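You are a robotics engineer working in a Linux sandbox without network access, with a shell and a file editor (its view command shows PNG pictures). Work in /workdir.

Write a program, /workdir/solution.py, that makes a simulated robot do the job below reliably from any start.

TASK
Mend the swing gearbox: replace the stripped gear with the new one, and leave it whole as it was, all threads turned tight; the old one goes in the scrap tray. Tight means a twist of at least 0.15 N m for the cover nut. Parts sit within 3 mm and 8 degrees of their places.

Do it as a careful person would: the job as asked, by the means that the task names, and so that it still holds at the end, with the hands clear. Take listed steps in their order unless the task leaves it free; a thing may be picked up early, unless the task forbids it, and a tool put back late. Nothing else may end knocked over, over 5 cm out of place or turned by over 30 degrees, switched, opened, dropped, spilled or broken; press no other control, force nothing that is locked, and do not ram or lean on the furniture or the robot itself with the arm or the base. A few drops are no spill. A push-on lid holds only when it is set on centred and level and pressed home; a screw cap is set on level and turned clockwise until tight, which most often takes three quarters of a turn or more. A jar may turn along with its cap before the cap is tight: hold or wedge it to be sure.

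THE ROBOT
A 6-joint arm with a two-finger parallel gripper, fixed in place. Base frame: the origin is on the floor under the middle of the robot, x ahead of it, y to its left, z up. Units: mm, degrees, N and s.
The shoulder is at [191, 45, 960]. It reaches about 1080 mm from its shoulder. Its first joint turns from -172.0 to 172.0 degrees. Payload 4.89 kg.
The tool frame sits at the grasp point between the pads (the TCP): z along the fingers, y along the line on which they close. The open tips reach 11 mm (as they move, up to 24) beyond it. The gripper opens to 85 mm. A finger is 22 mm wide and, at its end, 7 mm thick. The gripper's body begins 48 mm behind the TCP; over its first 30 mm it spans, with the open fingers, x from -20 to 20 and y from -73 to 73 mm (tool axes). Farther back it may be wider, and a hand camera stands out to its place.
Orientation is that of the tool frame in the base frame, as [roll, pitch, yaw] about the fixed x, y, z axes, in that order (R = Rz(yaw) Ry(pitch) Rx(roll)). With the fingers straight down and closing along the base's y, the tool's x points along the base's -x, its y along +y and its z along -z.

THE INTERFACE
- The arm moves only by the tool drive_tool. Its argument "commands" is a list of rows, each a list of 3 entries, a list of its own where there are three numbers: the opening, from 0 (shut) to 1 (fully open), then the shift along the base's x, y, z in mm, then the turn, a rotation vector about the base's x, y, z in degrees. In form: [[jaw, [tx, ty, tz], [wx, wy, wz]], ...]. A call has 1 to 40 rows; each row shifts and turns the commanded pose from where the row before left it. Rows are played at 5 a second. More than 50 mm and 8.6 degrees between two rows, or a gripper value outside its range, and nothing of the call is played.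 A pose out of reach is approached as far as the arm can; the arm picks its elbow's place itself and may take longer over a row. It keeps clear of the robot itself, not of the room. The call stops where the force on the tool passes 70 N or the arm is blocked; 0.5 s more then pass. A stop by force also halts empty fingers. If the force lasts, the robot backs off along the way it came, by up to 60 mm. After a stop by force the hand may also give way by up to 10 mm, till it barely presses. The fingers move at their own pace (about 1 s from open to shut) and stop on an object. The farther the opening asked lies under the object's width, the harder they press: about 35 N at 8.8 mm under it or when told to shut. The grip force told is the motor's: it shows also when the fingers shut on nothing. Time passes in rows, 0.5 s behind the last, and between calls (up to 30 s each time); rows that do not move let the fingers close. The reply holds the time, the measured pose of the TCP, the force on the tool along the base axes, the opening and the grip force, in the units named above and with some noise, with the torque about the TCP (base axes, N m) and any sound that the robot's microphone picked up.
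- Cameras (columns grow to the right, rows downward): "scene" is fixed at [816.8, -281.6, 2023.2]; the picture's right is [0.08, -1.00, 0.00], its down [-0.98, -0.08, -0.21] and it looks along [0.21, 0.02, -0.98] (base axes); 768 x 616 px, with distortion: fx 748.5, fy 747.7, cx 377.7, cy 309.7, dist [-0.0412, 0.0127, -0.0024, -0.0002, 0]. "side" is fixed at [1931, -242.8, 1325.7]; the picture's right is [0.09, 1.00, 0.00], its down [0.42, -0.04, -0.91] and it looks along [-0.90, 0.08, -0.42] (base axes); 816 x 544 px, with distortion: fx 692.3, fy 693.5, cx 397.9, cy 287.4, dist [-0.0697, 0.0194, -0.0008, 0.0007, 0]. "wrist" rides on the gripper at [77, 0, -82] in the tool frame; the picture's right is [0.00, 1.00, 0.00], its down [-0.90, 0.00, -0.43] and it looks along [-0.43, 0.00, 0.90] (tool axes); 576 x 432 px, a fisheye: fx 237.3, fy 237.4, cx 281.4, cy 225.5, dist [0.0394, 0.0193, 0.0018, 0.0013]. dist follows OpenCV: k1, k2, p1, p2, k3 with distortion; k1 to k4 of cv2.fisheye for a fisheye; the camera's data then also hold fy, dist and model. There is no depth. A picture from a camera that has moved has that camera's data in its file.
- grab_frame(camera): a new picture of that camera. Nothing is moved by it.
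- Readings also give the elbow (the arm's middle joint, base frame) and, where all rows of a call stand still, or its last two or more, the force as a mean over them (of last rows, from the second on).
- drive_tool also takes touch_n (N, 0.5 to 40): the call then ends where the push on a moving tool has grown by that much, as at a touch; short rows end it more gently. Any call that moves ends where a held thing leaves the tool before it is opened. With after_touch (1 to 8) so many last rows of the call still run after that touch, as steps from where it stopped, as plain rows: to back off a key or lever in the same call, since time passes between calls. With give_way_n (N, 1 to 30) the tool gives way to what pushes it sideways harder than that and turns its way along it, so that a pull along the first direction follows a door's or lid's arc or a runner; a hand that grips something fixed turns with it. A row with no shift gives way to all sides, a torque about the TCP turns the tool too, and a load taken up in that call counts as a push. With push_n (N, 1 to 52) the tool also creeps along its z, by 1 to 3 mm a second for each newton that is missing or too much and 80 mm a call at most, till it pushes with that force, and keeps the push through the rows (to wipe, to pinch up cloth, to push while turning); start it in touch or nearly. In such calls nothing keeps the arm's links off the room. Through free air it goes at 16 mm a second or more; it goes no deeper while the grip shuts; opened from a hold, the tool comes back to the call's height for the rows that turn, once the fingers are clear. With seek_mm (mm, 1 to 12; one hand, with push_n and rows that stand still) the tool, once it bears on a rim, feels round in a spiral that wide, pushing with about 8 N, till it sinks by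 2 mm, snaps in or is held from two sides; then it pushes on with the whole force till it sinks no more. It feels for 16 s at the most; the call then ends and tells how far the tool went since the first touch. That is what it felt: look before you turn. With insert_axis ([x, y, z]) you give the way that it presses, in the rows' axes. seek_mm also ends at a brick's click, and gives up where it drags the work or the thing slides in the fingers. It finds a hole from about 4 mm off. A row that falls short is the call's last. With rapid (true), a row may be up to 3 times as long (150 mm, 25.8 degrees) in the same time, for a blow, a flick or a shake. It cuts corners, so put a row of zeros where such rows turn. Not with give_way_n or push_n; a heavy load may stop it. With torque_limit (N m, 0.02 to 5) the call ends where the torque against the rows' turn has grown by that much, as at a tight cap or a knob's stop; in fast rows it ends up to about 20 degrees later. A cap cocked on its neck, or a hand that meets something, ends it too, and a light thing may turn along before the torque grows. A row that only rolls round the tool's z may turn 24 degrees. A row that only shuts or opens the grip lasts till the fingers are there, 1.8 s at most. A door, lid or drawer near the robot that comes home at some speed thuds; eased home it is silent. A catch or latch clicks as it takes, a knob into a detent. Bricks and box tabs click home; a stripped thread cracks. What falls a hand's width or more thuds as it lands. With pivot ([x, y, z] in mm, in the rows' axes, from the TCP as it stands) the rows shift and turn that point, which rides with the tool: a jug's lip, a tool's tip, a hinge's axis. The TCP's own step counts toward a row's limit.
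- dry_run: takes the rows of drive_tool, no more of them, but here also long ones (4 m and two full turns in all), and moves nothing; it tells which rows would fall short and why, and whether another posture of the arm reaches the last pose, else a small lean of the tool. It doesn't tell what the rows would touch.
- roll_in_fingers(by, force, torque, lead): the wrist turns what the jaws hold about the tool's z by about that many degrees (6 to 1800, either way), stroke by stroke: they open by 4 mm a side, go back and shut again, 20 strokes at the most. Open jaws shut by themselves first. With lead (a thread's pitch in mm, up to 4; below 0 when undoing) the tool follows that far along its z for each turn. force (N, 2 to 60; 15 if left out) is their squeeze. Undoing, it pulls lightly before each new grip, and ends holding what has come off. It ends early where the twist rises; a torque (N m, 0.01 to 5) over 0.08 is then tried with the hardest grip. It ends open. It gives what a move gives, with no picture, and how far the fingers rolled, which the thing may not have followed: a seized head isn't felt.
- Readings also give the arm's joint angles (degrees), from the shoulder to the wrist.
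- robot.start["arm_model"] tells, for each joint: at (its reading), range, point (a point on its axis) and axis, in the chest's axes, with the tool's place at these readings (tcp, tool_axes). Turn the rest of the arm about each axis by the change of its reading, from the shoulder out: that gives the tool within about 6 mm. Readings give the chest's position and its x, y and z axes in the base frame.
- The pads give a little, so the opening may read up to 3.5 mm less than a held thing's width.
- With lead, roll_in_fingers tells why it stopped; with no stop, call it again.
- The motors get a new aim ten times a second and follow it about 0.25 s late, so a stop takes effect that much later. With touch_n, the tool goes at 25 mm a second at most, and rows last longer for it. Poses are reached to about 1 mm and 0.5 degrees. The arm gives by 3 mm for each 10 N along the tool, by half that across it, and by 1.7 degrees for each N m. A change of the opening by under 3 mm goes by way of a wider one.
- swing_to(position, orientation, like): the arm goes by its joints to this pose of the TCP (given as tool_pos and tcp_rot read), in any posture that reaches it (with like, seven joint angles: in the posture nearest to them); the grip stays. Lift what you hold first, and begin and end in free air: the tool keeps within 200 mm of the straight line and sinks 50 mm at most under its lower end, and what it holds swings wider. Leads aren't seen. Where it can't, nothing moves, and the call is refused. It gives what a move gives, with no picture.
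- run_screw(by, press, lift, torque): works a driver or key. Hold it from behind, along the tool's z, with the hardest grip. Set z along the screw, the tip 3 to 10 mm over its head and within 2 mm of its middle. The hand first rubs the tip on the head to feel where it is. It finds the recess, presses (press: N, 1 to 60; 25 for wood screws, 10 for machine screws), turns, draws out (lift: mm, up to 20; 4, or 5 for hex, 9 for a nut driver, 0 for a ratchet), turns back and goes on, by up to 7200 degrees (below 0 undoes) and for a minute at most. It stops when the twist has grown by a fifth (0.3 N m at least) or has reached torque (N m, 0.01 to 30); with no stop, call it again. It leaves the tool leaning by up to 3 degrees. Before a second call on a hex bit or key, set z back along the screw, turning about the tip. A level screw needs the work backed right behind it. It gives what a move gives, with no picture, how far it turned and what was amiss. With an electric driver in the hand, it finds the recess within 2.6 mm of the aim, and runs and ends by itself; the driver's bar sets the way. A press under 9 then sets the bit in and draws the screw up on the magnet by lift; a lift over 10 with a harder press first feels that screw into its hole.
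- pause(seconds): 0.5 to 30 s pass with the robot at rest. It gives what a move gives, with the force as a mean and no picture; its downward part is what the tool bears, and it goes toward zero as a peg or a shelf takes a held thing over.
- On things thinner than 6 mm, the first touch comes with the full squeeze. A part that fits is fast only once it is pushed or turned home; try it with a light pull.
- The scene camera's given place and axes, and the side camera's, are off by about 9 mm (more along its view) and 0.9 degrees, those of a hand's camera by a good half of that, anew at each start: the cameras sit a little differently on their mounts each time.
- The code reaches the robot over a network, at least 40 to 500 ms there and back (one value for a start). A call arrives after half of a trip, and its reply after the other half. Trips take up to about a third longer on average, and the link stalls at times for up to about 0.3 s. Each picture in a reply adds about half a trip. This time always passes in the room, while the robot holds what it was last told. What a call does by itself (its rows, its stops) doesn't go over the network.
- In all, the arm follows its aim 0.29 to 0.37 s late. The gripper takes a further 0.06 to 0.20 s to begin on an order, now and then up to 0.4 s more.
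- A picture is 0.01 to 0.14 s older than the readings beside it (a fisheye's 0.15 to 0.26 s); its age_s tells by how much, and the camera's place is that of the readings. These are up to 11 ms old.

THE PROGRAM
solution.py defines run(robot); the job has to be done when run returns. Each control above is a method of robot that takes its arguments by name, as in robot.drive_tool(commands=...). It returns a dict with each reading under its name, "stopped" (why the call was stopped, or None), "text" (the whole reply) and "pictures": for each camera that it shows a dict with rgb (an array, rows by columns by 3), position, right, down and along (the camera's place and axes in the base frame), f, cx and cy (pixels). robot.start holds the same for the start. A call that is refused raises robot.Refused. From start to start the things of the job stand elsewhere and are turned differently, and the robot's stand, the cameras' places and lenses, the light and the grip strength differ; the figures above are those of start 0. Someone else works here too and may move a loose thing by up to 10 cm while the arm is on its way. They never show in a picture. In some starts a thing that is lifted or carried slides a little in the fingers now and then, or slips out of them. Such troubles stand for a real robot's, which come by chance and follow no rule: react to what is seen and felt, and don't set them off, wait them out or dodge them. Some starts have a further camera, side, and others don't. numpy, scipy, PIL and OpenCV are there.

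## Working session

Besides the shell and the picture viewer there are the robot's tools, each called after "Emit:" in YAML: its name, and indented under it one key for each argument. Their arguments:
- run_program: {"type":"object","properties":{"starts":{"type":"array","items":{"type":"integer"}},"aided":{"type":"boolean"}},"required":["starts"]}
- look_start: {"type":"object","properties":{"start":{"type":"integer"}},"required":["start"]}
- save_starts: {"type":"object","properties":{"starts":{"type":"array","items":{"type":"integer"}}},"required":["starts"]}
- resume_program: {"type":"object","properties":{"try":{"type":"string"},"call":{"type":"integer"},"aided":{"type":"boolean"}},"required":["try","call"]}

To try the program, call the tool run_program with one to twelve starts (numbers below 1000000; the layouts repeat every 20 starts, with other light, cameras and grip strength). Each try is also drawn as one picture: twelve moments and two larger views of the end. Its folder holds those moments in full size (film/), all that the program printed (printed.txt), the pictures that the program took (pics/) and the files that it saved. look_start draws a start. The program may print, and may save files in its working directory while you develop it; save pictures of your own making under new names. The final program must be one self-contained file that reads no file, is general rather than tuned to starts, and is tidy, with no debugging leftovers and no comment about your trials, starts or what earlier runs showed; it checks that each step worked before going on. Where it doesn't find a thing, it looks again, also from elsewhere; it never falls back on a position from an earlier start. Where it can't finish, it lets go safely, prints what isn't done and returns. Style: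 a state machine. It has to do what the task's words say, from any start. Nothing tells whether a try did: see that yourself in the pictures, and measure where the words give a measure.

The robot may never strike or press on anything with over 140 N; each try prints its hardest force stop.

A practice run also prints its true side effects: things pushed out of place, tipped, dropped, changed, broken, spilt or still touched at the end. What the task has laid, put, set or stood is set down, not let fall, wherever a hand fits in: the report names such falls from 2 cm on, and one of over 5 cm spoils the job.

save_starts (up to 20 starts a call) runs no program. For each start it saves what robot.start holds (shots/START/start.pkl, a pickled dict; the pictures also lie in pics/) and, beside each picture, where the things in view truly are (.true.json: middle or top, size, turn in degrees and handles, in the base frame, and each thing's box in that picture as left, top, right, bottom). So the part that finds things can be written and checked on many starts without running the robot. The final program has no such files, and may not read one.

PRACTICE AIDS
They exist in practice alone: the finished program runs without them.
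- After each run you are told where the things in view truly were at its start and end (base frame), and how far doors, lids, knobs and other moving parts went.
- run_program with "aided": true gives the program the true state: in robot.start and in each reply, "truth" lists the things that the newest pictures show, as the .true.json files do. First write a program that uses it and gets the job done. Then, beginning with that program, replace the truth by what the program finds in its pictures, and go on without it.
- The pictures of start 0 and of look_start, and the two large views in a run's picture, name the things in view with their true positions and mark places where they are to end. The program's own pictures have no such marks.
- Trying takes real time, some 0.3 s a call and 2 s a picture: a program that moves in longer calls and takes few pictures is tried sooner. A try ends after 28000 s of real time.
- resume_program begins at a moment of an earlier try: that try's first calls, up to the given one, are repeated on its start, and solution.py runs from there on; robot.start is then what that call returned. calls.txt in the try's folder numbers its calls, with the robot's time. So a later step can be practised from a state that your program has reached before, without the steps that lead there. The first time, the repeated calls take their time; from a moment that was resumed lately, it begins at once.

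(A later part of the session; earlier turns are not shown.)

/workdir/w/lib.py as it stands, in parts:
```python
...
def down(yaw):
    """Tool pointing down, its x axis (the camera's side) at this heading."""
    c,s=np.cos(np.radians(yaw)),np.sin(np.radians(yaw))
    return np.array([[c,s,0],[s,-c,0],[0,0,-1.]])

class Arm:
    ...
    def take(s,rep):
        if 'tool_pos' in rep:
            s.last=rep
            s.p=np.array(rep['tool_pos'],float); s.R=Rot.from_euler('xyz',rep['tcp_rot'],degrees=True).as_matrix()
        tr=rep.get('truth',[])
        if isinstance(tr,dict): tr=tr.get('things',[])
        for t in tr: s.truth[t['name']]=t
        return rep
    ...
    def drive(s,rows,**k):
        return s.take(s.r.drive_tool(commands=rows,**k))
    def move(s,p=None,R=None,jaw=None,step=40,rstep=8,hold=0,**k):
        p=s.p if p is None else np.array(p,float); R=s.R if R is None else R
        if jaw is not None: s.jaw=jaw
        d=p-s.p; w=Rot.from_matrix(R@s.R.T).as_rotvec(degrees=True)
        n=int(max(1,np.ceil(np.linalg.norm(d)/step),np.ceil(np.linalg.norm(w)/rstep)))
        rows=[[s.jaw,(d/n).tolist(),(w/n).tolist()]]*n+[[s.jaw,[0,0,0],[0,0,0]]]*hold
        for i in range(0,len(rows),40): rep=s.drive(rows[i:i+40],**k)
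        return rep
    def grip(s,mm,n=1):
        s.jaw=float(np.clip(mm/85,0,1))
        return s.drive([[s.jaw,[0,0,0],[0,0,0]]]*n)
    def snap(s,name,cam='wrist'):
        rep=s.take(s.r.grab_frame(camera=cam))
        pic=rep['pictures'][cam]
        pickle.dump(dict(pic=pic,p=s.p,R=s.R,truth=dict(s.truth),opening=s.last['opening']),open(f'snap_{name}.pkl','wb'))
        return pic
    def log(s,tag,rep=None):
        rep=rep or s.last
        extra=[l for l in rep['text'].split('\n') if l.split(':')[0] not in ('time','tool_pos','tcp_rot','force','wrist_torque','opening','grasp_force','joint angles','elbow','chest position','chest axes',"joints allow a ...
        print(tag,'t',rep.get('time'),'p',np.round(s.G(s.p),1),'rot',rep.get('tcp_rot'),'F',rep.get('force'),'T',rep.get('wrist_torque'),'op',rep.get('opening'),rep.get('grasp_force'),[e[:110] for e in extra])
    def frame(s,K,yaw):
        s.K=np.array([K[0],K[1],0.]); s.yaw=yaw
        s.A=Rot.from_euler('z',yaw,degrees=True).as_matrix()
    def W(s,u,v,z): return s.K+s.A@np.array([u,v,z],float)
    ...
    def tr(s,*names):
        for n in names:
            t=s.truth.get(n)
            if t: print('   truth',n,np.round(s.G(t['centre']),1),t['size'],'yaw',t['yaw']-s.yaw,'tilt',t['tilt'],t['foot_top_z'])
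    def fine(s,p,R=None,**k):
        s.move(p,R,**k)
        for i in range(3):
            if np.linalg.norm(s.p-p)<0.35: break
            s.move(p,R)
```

```bash
cd /workdir; grep -v -E '^(time|tool_pos|tcp_rot|force|wrist_t|opening|grasp|joint|elbow|chest)' runs/009_start0/printed.txt | cut -c1-200 | head -22
```

```text
above t 505.4 p [ -0.4  -2.7 875.4] rot [180.0, 0.0, -135.2] F [-0.9, 0.6, 0.3] T [0.0, 0.03, -0.02] op 8.8 35.1 []
touch t 506.9 p [ -0.7  -2.8 873.9] rot [180.0, 0.0, -135.2] F [0.3, 0.3, 0.1] T [-0.04, -0.04, 0.04] op 8.8 34.1 ['stopped in row 4: the force on the tool changed by as much as was asked; the command
mean force: [-0.35, 0.85, 5.71]
the tool went since the first touch: [-1.6, 0.7, -13.0]
stopped in row 3: it sank and bears again, or is held from two sides; the commanded pose is now the measured one
seek t 511.2 p [ -1.8  -1.1 860.8] rot [179.3, -0.1, -135.2] F [-0.1, 0.2, 1.1] T [-0.02, -0.07, 0.02] op 8.8 34.9 ['mean force: [-0.35, 0.85, 5.71]', 'the tool went since the first touch: [-1.6, 0.7,
   truth clutch spindle [ -0.   -0.6 830. ] [27.0, 27.0, 51.0] yaw 1.0 tilt 1 [804.0, 855.0]
open t 513.1 p [ -1.8  -1.1 860.8] rot [179.3, -0.1, -135.2] F [0.3, 0.2, 0.5] T [0.01, -0.02, -0.03] op 30.6 0.1 ['mean force: [-0.09, 0.04, -0.06]']
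   truth clutch spindle [ -0.   -0.6 829. ] [27.0, 27.0, 51.0] yaw 1.0 tilt 0 [804.0, 855.0]
   truth new gear [ 27.6   0.1 818. ] [43.0, 43.0, 29.0] yaw -204.0 tilt 0 [804.0, 833.0]
grip t 523.4 p [  80.3 -110.7  787. ] rot [180.0, 0.0, -135.4] F [0.3, 0.9, 1.1] T [0.03, 0.0, 0.01] op 58.1 33.8 ['mean force: [0.01, 0.04, 0.31]']
   truth gearbox cover [ 26.9   2.3 883. ] [105.0, 58.0, 17.0] yaw 1.0 tilt 0 [874.0, 891.0]
above 0 0 0 t 531.3 p [ 20.    0.8 874.4] rot [-179.7, -0.1, -135.3] F [-0.1, -0.1, -0.4] T [-0.02, 0.01, -0.02] op 58.1 34.0 []
touch t 534.9 p [ 19.4   0.4 848.8] rot [-179.7, -0.2, -135.0] F [0.8, -1.6, -1.2] T [-0.03, -0.02, -0.12] op 58.1 33.6 ['stopped in row 15: the force on the tool changed by as much as was asked; the 
   truth gearbox cover [ 27.6   0.1 830. ] [105.0, 58.0, 17.0] yaw 0.0 tilt 0 [822.0, 839.0]
   truth clutch spindle [ -0.   -0.6 829. ] [27.0, 27.0, 51.0] yaw 1.0 tilt 0 [804.0, 855.0]
above 1.5 0 0 t 541.2 p [ 21.4  -0.4 873.4] rot [179.9, 0.2, -135.0] F [0.6, -0.2, 0.5] T [-0.01, -0.01, 0.01] op 58.1 34.1 []
touch t 543.1 p [ 21.3  -0.6 868.2] rot [179.9, 0.1, -135.0] F [0.3, -0.2, 0.1] T [-0.06, 0.0, 0.01] op 58.1 33.8 ['stopped in row 6: the force on the tool changed by as much as was asked; the command
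above 0 1.5 0 t 548.7 p [ 19.2   1.2 874.2] rot [179.6, -0.2, -135.0] F [-0.3, 0.4, -0.4] T [0.0, -0.01, -0.01] op 58.1 33.7 []
touch t 552.5 p [ 19.3   0.2 847.3] rot [179.9, 0.0, -135.1] F [-0.5, -1.1, 0.9] T [-0.04, 0.01, -0.04] op 58.1 33.4 ['stopped in row 16: the force on the tool changed by as much as was asked; the com
above 0 0 2 t 558.5 p [ 19.    0.6 873.6] rot [179.9, 0.1, -133.1] F [0.1, -0.1, 0.0] T [0.0, 0.01, -0.02] op 58.1 34.0 []
touch t 561.2 p [ 20.1  -1.4 858.8] rot [-179.8, -0.2, -132.8] F [-0.2, -1.1, -0.6] T [-0.08, 0.0, -0.02] op 58.1 33.7 ['stopped in row 10: the force on the tool changed by as much as was asked; the c
```

```bash
cd /workdir; tail -1 runs/009_start0/calls.txt; cat > w/e9.py <<'E'
def run(robot):
    a=Arm(robot); a.frame([808.6,-230.6],45); a.jaw=0
    H=down(a.yaw+180)
    a.grip(85); a.log('open'); a.move(a.p+[0,0,50],H); a.snap('c0'); a.tr('gearbox cover')
    n=a.W(0.7,-100.3,0)
    a.move(n+[0,0,900],H,jaw=.5); a.fine(n+[0,0,797],H); a.grip(0); a.log('grip'); a.snap('n0')
    a.move(n+[0,0,900],H); a.move(a.W(69.5,0,900),H); a.snap('n1'); a.tr('cover nut')
    for du,dv in [(0,0),(1.2,0),(0,-2)]:
        a.fine(a.W(69.5+du,dv,874),H); a.log(f'above {du} {dv}')
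        a.move(a.W(69.5+du,dv,860),H,step=1,touch_n=3); a.log('touch'); 
        if (du,dv)==(0,0): a.snap('n2'); a.tr('cover nut')
        if dv==0: a.move(a.p+[0,0,874-a.p[2]],H,step=10)
    a.drive([[0,[0,0,0],[0,0,0]]]*3,push_n=8,seek_mm=4); print(a.last['text']); a.log('seek'); a.snap('n3'); a.tr('cover nut')
    for i in range(2):
        a.drive([[0,[0,0,0],[0,0,-20]]]*3,push_n=5,torque_limit=0.15); a.log('turn'); a.snap('n4'); a.tr('cover nut')
    for i in range(4):
        a.take(robot.roll_in_fingers(by=1800,force=25,lead=1,torque=0.25)); a.log('roll'); a.snap(f'r{i}'); a.tr('cover nut')
        if a.last['stopped']: break
    print(a.last['text'])
E
cat w/lib.py w/e9.py > solution.py
```

```text
295 585.7 s grab_frame
```

Emit:
resume_program:
  try: "009_start0"
  call: 295
  aided: true

```text
start 0: the program ran to its end; ended at 823 s after 41 calls; force stops 0; side effects: none; picture: runs/010_start0/film.png
truly, at the start (base frame, mm): new gear middle [804.0, -396.0, 774.0], turned -167.0 degrees; gearbox cover middle [828.0, -212.0, 828.0], turned 45.0 degrees; cover nut middle [858.0, -182.0, 837.0], turned 45.0 degrees; swing knob middle [809.0, -231.0, 855.0], turned 45.0 degrees; scrap top [932.0, -127.0, 764.0], turned 118.0 degrees
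truly, at the end (base frame, mm): new gear middle [828.0, -211.0, 818.0], turned -159.0 degrees; clutch spindle middle [808.0, -231.0, 829.0], turned 46.0 degrees; gearbox cover middle [827.0, -211.0, 828.0], turned 45.0 degrees; cover nut middle [858.0, -182.0, 837.0], turned -42.0 degrees; swing knob middle [843.0, -335.0, 771.0], turned 45.0 degrees; stripped gear middle [933.0, -126.0, 778.0], turned 45.0 degrees; scrap top [932.0, -127.0, 764.0], turned 118.0 degrees; scrap tray middle [932.0, -127.0, 771.0], turned 118.0 degrees; wire brush middle [810.0, -60.0, 780.0], turned -138.0 degrees; paint brush middle [792.0, 14.0, 768.0], turned -127.0 degrees; insulating tape middle [601.0, -134.0, 769.0], turned -135.0 degrees; woven basket middle [620.0, 52.0, 809.0], turned -135.0 degrees; tare key middle [1017.0, 174.0, 781.0], slid to -0.0 (shut 0.0, open 2.0); fan canopy middle [871.0, 214.0, 785.0], turned -135.0 degrees; steel mesh middle [728.0, 191.0, 762.0], turned -135.0 degrees; gearbox leaflet middle [1192.0, 89.0, 892.0], turned 41.0 degrees
truly, parts that move: tare key slides from 0 (shut) to 2 (open) mm: -0 at the start, -0 to -0 on the way, -0 at the end
bout the tool's z of: [240.0, -100.0]
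the tool went since the first touch: [-0.5, 0.0, -0.3]
chest position: [-0.1, 0.2, 959.9]
chest axes: [[1.0, 0.0, 0.0], [0.0, 1.0, 0.0], [0.0, 0.0, 1.0]]
stopped in row 3: it sank and bears again, or is held from two sides; the commanded pose is now the measured one
seek t 638.6 p [ 69.7   0.1 865.8] rot [-179.5, 0.2, -134.5] F [1.6, -0.8, 0.8] T [0.03, 0.02, 0.03] op 23.7 34.5 ['mean force: [-3.02, 1.9, 6.69]', 'the tool went since the first touch: [-0.5, 0.0, -0.3]', 'stopped in row 3: it sank and bears again, or is held from two sides; the commanded pose is now the measured o']
   truth cover nut [ 69.3  -0.6 843. ] [24.0, 24.0, 26.0] yaw -5.0 tilt 0 [830.0, 856.0]
turn t 640.4 p [ 69.7  -0.2 865.6] rot [-179.5, 0.3, 165.4] F [-1.2, 0.2, 5.5] T [0.05, 0.0, 0.03] op 23.7 35.0 []
   truth cover nut [ 69.3  -0.6 843. ] [24.0, 24.0, 26.0] yaw -65.0 tilt 0 [830.0, 856.0]
turn t 642.2 p [ 69.4  -0.4 865.3] rot [-179.6, 0.4, 105.3] F [-0.9, -2.1, 4.7] T [0.04, 0.04, 0.0] op 23.7 34.5 []
   truth cover nut [ 69.3  -0.6 843. ] [24.0, 24.0, 26.0] yaw -126.0 tilt 0 [829.0, 856.0]
roll t 709.3 p [ 69.6  -0.1 862.3] rot [-179.7, 0.6, 5.5] F [0.1, -0.2, 0.1] T [-0.02, 0.01, 0.02] op 34.6 0.0 ['mean force: [0.08, 0.06, -0.02]', 'fingers rolled: 1000.0', 'strokes: 7']
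   truth cover nut [ 69.3  -0.6 840. ] [24.0, 24.0, 26.0] yaw -51.0 tilt 0 [827.0, 853.0]
roll t 772.7 p [ 69.1  -0.1 860.6] rot [-179.4, 0.0, 41.2] F [-0.1, 0.0, -0.3] T [0.01, -0.01, -0.04] op 34.6 0.0 ['mean force: [-0.1, -0.02, 0.0]', 'fingers rolled: 723.0', 'strokes: 6']
   truth cover nut [ 69.3  -0.6 838. ] [24.0, 24.0, 26.0] yaw -77.0 tilt 0 [825.0, 851.0]
roll t 822.8 p [ 69.2  -1.8 860.5] rot [-179.7, -0.8, 122.8] F [0.2, 0.1, 0.3] T [-0.03, 0.04, 0.01] op 34.6 0.2 ['mean force: [0.42, 0.21, 0.04]', 'fingers rolled: 339.0', 'strokes: 5', 'stopped: the twist at the wrist rose to the torque asked for']
   truth cover nut [ 69.3  -0.6 837. ] [24.0, 24.0, 26.0] yaw -87.0 tilt 0 [824.0, 850.0]
time: 822.8
tool_pos: [858.8, -183.0, 860.5]
tcp_rot: [-179.7, -0.8, 122.8]
force: [0.2, 0.1, 0.3]
mean force: [0.42, 0.21, 0.04]
wrist_torque: [-0.03, 0.04, 0.01]
opening: 34.6
grasp_force: 0.2
joint angles: [-22.4, 52.5, 0.0, 54.5, 106.1, 89.8, 34.9]
elbow: [374.5, -123.3, 1219.2]
chest position: [-0.1, 0.2, 959.9]
chest axes: [[1.0, 0.0, 0.0], [0.0, 1.0, 0.0], [0.0, 0.0, 1.0]]
fingers rolled: 339.0
strokes: 5
stopped: the twist at the wrist rose to the torque asked for
```

```bash
cd /workdir; grep -v -E '^(time|tool_pos|tcp_rot|force|wrist_t|opening|grasp|joint|elbow|chest)' runs/010_start0/printed.txt | cut -c1-220 | head -22
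```

```text
open t 599.4 p [ 19.    0.2 846.6] rot [-179.7, -0.1, -134.4] F [-1.3, -0.8, -0.3] T [-0.05, -0.02, 0.02] op 85.2 0.0 ['mean force: [0.41, -0.19, 0.13]']
   truth gearbox cover [ 26.2   0.1 828. ] [105.0, 58.0, 17.0] yaw 0.0 tilt 0 [820.0, 837.0]
grip t 609.0 p [   0.9 -100.8  796.6] rot [179.7, -0.1, -135.1] F [-0.7, 0.1, 1.3] T [-0.01, -0.01, 0.02] op 23.7 35.3 ['mean force: [0.05, -0.1, 0.0]']
   truth cover nut [ 69.3   0.8 879. ] [24.0, 24.0, 26.0] yaw -3.0 tilt 0 [866.0, 892.0]
above 0 0 t 616.2 p [ 69.5  -0.1 874. ] rot [-179.9, 0.0, -135.1] F [0.5, -0.2, 0.0] T [-0.01, 0.03, 0.04] op 23.7 34.6 []
touch t 618.8 p [ 69.8  -0.1 866.5] rot [-179.9, 0.0, -135.1] F [2.0, 1.0, 1.3] T [0.01, 0.01, 0.01] op 23.7 34.5 ['stopped in row 10: the force on the tool changed by as much as was asked; the commanded pose now lies on
   truth cover nut [ 69.3  -0.6 843. ] [24.0, 24.0, 26.0] yaw -3.0 tilt 0 [830.0, 856.0]
above 1.2 0 t 623.5 p [ 70.9   0.2 873.9] rot [179.7, 0.4, -134.6] F [0.8, -0.6, -0.6] T [0.0, -0.03, 0.01] op 23.7 34.6 []
touch t 626.1 p [ 70.1   0.1 866.4] rot [180.0, -0.1, -135.2] F [-1.8, -1.9, -3.5] T [-0.01, 0.03, -0.03] op 23.7 34.7 ['stopped in row 9: the force on the tool changed by as much as was asked; the commanded pose now lie
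above 0 -2 t 631.5 p [ 68.8  -2.1 873.5] rot [179.8, -0.3, -135.1] F [0.7, 0.2, -0.3] T [0.0, -0.01, 0.02] op 23.7 34.6 []
touch t 633.9 p [ 70.1  -0.8 868. ] rot [179.5, -0.4, -135.1] F [-2.8, 0.7, -0.6] T [0.05, 0.05, 0.0] op 23.7 35.5 ['stopped in row 8: the force on the tool changed by as much as was asked; the commanded pose now lies on
mean force: [-3.02, 1.9, 6.69]
the tool went since the first touch: [-0.5, 0.0, -0.3]
stopped in row 3: it sank and bears again, or is held from two sides; the commanded pose is now the measured one
seek t 638.6 p [ 69.7   0.1 865.8] rot [-179.5, 0.2, -134.5] F [1.6, -0.8, 0.8] T [0.03, 0.02, 0.03] op 23.7 34.5 ['mean force: [-3.02, 1.9, 6.69]', 'the tool went since the first touch: [-0.5, 0.0, -0.3]', 'stopped in r
   truth cover nut [ 69.3  -0.6 843. ] [24.0, 24.0, 26.0] yaw -5.0 tilt 0 [830.0, 856.0]
turn t 640.4 p [ 69.7  -0.2 865.6] rot [-179.5, 0.3, 165.4] F [-1.2, 0.2, 5.5] T [0.05, 0.0, 0.03] op 23.7 35.0 []
   truth cover nut [ 69.3  -0.6 843. ] [24.0, 24.0, 26.0] yaw -65.0 tilt 0 [830.0, 856.0]
turn t 642.2 p [ 69.4  -0.4 865.3] rot [-179.6, 0.4, 105.3] F [-0.9, -2.1, 4.7] T [0.04, 0.04, 0.0] op 23.7 34.5 []
   truth cover nut [ 69.3  -0.6 843. ] [24.0, 24.0, 26.0] yaw -126.0 tilt 0 [829.0, 856.0]
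roll t 709.3 p [ 69.6  -0.1 862.3] rot [-179.7, 0.6, 5.5] F [0.1, -0.2, 0.1] T [-0.02, 0.01, 0.02] op 34.6 0.0 ['mean force: [0.08, 0.06, -0.02]', 'fingers rolled: 1000.0', 'strokes: 7']
   truth cover nut [ 69.3  -0.6 840. ] [24.0, 24.0, 26.0] yaw -51.0 tilt 0 [827.0, 853.0]
```

```bash
cd /workdir; tail -1 runs/010_start0/calls.txt; cat > w/e10.py <<'E'
def run(robot):
    a=Arm(robot); a.frame([808.6,-230.6],45)
    H=down(a.yaw+180)
    # own strokes: what torque does the nut hold?
    a.move(a.W(69.5,0,862),down(a.yaw+270)); a.grip(0); a.log('grip')
    for i in range(6):
        a.drive([[0,[0,0,0],[0,0,-1.5]]]+[[0,[0,0,0],[0,0,0]]]*3); a.log('twist')
        if abs(a.last['wrist_torque'][2])>0.27: break
    a.grip(40); a.move(a.p+[0,0,40]); a.snap('n'); a.tr('cover nut')
    n=a.W(-49.3,-98.5,0)
    a.move(n+[0,0,900],H,jaw=.5); a.fine(n+[0,0,787],H); a.grip(0); a.log('grip'); a.snap('k0')
    a.move(n+[0,0,900],H); a.move(a.W(0,0,900),H); a.snap('k1'); a.tr('swing knob')
    for du,dv in [(0,0),(1.2,0),(0,-2)]:
        a.fine(a.W(du,dv,886),H); a.log(f'above {du} {dv}')
        a.move(a.W(du,dv,872),H,step=1,touch_n=2); a.log('touch'); 
        if (du,dv)==(0,0): a.snap('k2'); a.tr('swing knob')
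        if dv==0: a.move(a.p+[0,0,886-a.p[2]],H,step=10); a.log('back')
    a.drive([[0,[0,0,0],[0,0,0]]]*3,push_n=8,seek_mm=4); a.log('seek'); a.snap('k3'); a.tr('swing knob')
    for i in range(6):
        a.drive([[0,[0,0,-1]  ,[0,0,0]]]+[[0,[0,0,0],[0,0,0]]]*2); a.log('push')
        if a.last['force'][2]>25: break
    a.snap('k4'); a.tr('swing knob','clutch spindle')
    a.grip(40); a.move(a.p+[0,0,40]); a.snap('k5'); a.tr('swing knob','clutch spindle')
E
cat w/lib.py w/e10.py > solution.py
```

```text
336 823.0 s grab_frame
```

Emit:
resume_program:
  try: "010_start0"
  call: 336
  aided: true

```text
start 0: the program ran to its end; ended at 911 s after 54 calls; force stops 0; side effects: none; picture: runs/011_start0/film.png
truly, at the start (base frame, mm): new gear middle [804.0, -396.0, 774.0], turned -167.0 degrees; gearbox cover middle [828.0, -212.0, 828.0], turned 45.0 degrees; cover nut middle [858.0, -182.0, 837.0], turned 45.0 degrees; swing knob middle [809.0, -231.0, 855.0], turned 45.0 degrees; scrap top [932.0, -127.0, 764.0], turned 118.0 degrees
truly, at the end (base frame, mm): clutch spindle middle [808.0, -231.0, 829.0], turned 46.0 degrees; gearbox cover middle [827.0, -212.0, 828.0], turned 45.0 degrees; cover nut middle [858.0, -182.0, 837.0], turned -47.0 degrees; swing knob middle [843.0, -335.0, 771.0], turned 45.0 degrees; stripped gear middle [933.0, -126.0, 778.0], turned 45.0 degrees; scrap top [932.0, -127.0, 764.0], turned 118.0 degrees; wire brush middle [810.0, -60.0, 780.0], turned -138.0 degrees; scrap tray middle [932.0, -127.0, 771.0], turned 118.0 degrees; insulating tape middle [601.0, -134.0, 769.0], turned -135.0 degrees; paint brush middle [792.0, 14.0, 768.0], turned -127.0 degrees; woven basket middle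 [620.0, 52.0, 809.0], turned -135.0 degrees
truly, parts that move: tare key slides from 0 (shut) to 2 (open) mm: -0 at the start, -0 to -0 on the way, -0 at the end
 0.0] op 0.1 27.8 []
back t 880.5 p [-71.9 -26.2 885.7] rot [-162.1, 2.5, -33.6] F [0.1, 0.0, -0.9] T [-0.01, 0.0, -0.01] op 0.1 28.2 ['out of reach, approached as far as the arm can: row 1 (row 1: joint 6 at its end (1 is at the shoulder); short']
above 0 -2 t 884.8 p [-73.4 -26.3 885.5] rot [-161.7, 2.9, -34.1] F [0.2, 0.9, -0.5] T [0.02, -0.03, -0.02] op 0.1 28.1 ['out of reach, approached as far as the arm can: row 1 (row 1: joint 6 at its end (1 is at the shoulder); short']
touch t 887.4 p [-76.7 -26.  885.5] rot [-161.3, 3.2, -34.6] F [-0.6, -1.1, -0.1] T [0.02, 0.0, 0.02] op 0.1 27.9 ['out of reach, approached as far as the arm can: row 2 (row 2: joint 6 at its end (1 is at the shoulder); short']
seek t 897.3 p [-64.2 -34.1 855. ] rot [-161.2, 2.2, -33.7] F [1.6, -1.4, 0.7] T [-0.04, -0.01, -0.02] op 0.1 28.1 ['mean force: [1.86, -3.3, 5.68]', 'out of reach, approached as far as the arm can: row 3 (row 3: joint 6 at its end (1 is at the shoulder); short', 'the tool went since the first touch: [11.6, -1.3, -13.4]', 'stopped in row 3: it sank and bears again, or is held from two sides; the commanded pose is now the measured o']
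   truth swing knob [-49.5 -98.1 771. ] [20.0, 20.0, 23.0] yaw 0.0 tilt 0 [760.0, 783.0]
push t 899.1 p [-64.9 -33.7 855.5] rot [-161.1, 2.1, -33.8] F [2.0, -1.1, 1.7] T [0.02, 0.0, -0.04] op 0.1 27.9 ['mean force: [2.42, -0.74, 1.57]']
push t 900.6 p [-65.1 -33.9 855.1] rot [-161.1, 2.2, -33.7] F [0.9, -1.8, 2.1] T [-0.05, -0.03, -0.01] op 0.1 28.0 ['mean force: [0.74, -0.81, 1.88]']
push t 902.1 p [-65.  -34.3 854.7] rot [-161.2, 2.1, -33.7] F [1.4, -2.6, 3.5] T [-0.01, 0.01, 0.01] op 0.1 28.3 ['mean force: [1.54, -2.31, 3.62]']
push t 903.6 p [-64.8 -34.4 853.6] rot [-161.1, 2.0, -33.8] F [2.9, -1.7, 3.8] T [-0.03, -0.06, 0.0] op 0.1 28.0 ['mean force: [2.25, -2.53, 3.87]']
push t 905.1 p [-64.8 -34.4 853.4] rot [-161.1, 2.0, -33.8] F [3.2, -2.4, 5.4] T [-0.01, -0.07, -0.03] op 0.1 28.2 ['mean force: [3.66, -2.54, 5.04]']
push t 906.6 p [-64.9 -35.1 852.6] rot [-161.1, 1.9, -33.8] F [3.5, -2.9, 5.4] T [0.03, -0.08, 0.0] op 0.1 27.8 ['mean force: [3.82, -2.57, 6.17]']
   truth swing knob [-49.5 -98.1 771. ] [20.0, 20.0, 23.0] yaw 0.0 tilt 0 [760.0, 783.0]
   truth clutch spindle [ -0.7   0.1 829. ] [27.0, 27.0, 51.0] yaw 1.0 tilt 0 [804.0, 855.0]
   truth swing knob [-49.5 -98.1 771. ] [20.0, 20.0, 23.0] yaw 0.0 tilt 0 [760.0, 783.0]
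   truth clutch spindle [ -0.7   0.1 829. ] [27.0, 27.0, 51.0] yaw 1.0 tilt 0 [804.0, 855.0]
```

```bash
cd /workdir; cat runs/011_start0/printed.txt | cut -c1-220 | head -20
```

```text
grip t 819.0 p [ 69.5   0.1 861.8] rot [-179.9, 0.0, -17.6] F [0.5, 2.8, -0.4] T [0.0, -0.09, 0.06] op 23.4 34.8 ['mean force: [0.32, 0.96, 0.1]']
twist t 820.6 p [ 69.4  -0.  861.7] rot [-179.5, 0.0, -17.8] F [2.9, 6.3, -0.7] T [-0.07, 0.05, -0.03] op 23.4 34.8 ['mean force: [2.53, 5.7, 0.41]']
twist t 822.3 p [ 69.4  -0.  861.7] rot [-179.4, 0.0, -17.8] F [2.9, 6.9, 0.5] T [0.13, -0.06, -0.03] op 23.4 35.0 ['mean force: [2.85, 5.83, 0.26]']
twist t 824.0 p [ 69.2  -0.1 861.6] rot [-179.1, 0.0, -18.0] F [4.9, 9.9, -1.0] T [0.02, -0.05, 0.07] op 23.4 34.4 ['mean force: [4.67, 10.0, -0.3]']
twist t 825.7 p [ 69.3  -0.  861.6] rot [-178.9, -0.1, -18.1] F [4.7, 9.6, 0.6] T [0.06, -0.13, 0.02] op 23.4 35.0 ['mean force: [4.91, 9.61, -0.14]']
twist t 827.4 p [ 69.    0.  861.5] rot [-178.4, -0.2, -18.4] F [7.4, 14.5, 0.3] T [0.08, -0.13, 0.02] op 23.9 34.4 ['mean force: [7.32, 13.98, -0.06]']
twist t 829.1 p [ 69.    0.  861.5] rot [-178.3, -0.2, -18.4] F [7.8, 13.5, 0.4] T [0.14, -0.07, 0.06] op 23.9 34.8 ['mean force: [7.24, 13.8, 0.14]']
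   truth cover nut [ 69.3  -0.6 837. ] [24.0, 24.0, 26.0] yaw -92.0 tilt 0 [824.0, 850.0]
grip t 841.1 p [ 58.5  -8.4 899.3] rot [-178.5, -0.1, -19.1] F [-0.2, 0.7, 0.1] T [-0.02, -0.02, 0.02] op 0.1 28.5 ['mean force: [-0.13, -0.14, 0.12]']
   truth swing knob [-49.5 -98.1 771. ] [20.0, 20.0, 23.0] yaw 0.0 tilt 0 [760.0, 783.0]
above 0 0 t 848.3 p [ 53.  -10.2 899. ] rot [-177.9, -0.2, -19.5] F [-0.4, -0.7, -0.3] T [-0.04, 0.02, 0.0] op 0.1 28.4 ['out of reach, approached as far as the arm can: row 1 (row 1: joint 6 at its end (1 is at the shou
touch t 862.2 p [-31.4 -25.5 890.3] rot [-167.4, -0.2, -28.8] F [-0.3, 0.4, 0.0] T [0.0, -0.03, -0.02] op 0.1 28.0 []
   truth swing knob [-49.5 -98.1 771. ] [20.0, 20.0, 23.0] yaw 0.0 tilt 0 [760.0, 783.0]
back t 863.6 p [-31.7 -26.2 890.2] rot [-167.5, -0.2, -29.2] F [0.4, 0.2, 0.8] T [0.03, 0.01, 0.01] op 0.1 28.0 ['out of reach, approached as far as the arm can: row 1 (row 1: joint 6 at its end (1 is at the shoulder); s
above 1.2 0 t 868.0 p [-34.  -25.4 890.4] rot [-167.0, 0.1, -29.2] F [-0.4, 0.1, -0.2] T [0.0, -0.02, -0.02] op 0.1 28.2 ['out of reach, approached as far as the arm can: row 1 (row 1: joint 6 at its end (1 is at the sho
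touch t 879.4 p [-70.6 -26.  885.5] rot [-162.1, 2.5, -33.6] F [-0.4, -0.4, 0.2] T [-0.02, -0.03, 0.0] op 0.1 27.8 []
back t 880.5 p [-71.9 -26.2 885.7] rot [-162.1, 2.5, -33.6] F [0.1, 0.0, -0.9] T [-0.01, 0.0, -0.01] op 0.1 28.2 ['out of reach, approached as far as the arm can: row 1 (row 1: joint 6 at its end (1 is at the shoulder); 
above 0 -2 t 884.8 p [-73.4 -26.3 885.5] rot [-161.7, 2.9, -34.1] F [0.2, 0.9, -0.5] T [0.02, -0.03, -0.02] op 0.1 28.1 ['out of reach, approached as far as the arm can: row 1 (row 1: joint 6 at its end (1 is at the shou
touch t 887.4 p [-76.7 -26.  885.5] rot [-161.3, 3.2, -34.6] F [-0.6, -1.1, -0.1] T [0.02, 0.0, 0.02] op 0.1 27.9 ['out of reach, approached as far as the arm can: row 2 (row 2: joint 6 at its end (1 is at the shoulder);
seek t 897.3 p [-64.2 -34.1 855. ] rot [-161.2, 2.2, -33.7] F [1.6, -1.4, 0.7] T [-0.04, -0.01, -0.02] op 0.1 28.1 ['mean force: [1.86, -3.3, 5.68]', 'out of reach, approached as far as the arm can: row 3 (row 3: joint 6
```

```bash
cd /workdir; python3 - <<'E'
s=open('w/lib.py').read()
s=s.replace("""        d=p-s.p; w=Rot.from_matrix(R@s.R.T).as_rotvec(degrees=True)
""","""        d=p-s.p
        hd=lambda M:np.degrees(np.arctan2(M[1,0],M[0,0]))
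        turn=(hd(R)-hd(s.R)+180)%360-180
        j=s.last['joint angles'][-1]-turn
        if abs(j)>172: turn+=360*np.sign(j)
        if abs(turn)>100:
            s.move(s.p+d/2,Rot.from_euler('z',turn/2,degrees=True).as_matrix()@s.R,step=step,rstep=rstep)
            d=p-s.p
        w=Rot.from_matrix(R@s.R.T).as_rotvec(degrees=True)
""")
open('w/lib.py','w').write(s)
E
cat > w/e11.py <<'E'
def run(robot):
    a=Arm(robot); t=a.truth['swing knob']; a.frame(t['centre'],a.truth['gearbox cover']['yaw'])
    def pose(h,rx=0,ry=0): return down(a.yaw+h)@Rot.from_euler('xy',[rx,ry],degrees=True).as_matrix()
    views=[(180,0,0,(20,-30,1000)),(270,0,0,(20,-30,990)),(270,0,0,(20,10,915)),(225,0,20,(20,0,915)),(180,20,0,(30,0,915)),(180,0,0,(30,0,900)),(180,-20,0,(30,0,915)),
           (135,0,-20,(20,0,925)),(90,0,0,(20,0,915)),(0,0,0,(10,0,915)),(90,0,0,(20,-60,990))]
    for i,(h,rx,ry,p) in enumerate(views):
        a.move(a.W(*p),pose(h,rx,ry),hold=2); a.log(f'v{i}'); a.snap(f'v{i:02d}')
    for n in ('gearbox leaflet','wire brush','insulating tape','scrap tray','new gear'): a.tr(n)
    H=pose(180)
    a.move(a.W(30,0,900),H,hold=2)
    if int(robot.start['tool_pos'][0])==338:
        for i,d in enumerate([(0,0,0),(0,0,0),(.5,0,0),(.5,0,0),(-.5,0,0),(0,.5,0),(0,-.5,0),(0,0,-2),(0,0,-2),(0,0,2),(0,0,10),(0,0,-10),(5,0,0),(-5,0,0)]):
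            a.drive([[1,list(d),[0,0,0]]]+[[1,[0,0,0],[0,0,0]]]*2); print(d,a.p,a.last['tcp_rot']); a.snap(f'w{i:02d}')
E
cat w/lib.py w/e11.py > solution.py
```

```text
(no output)
```

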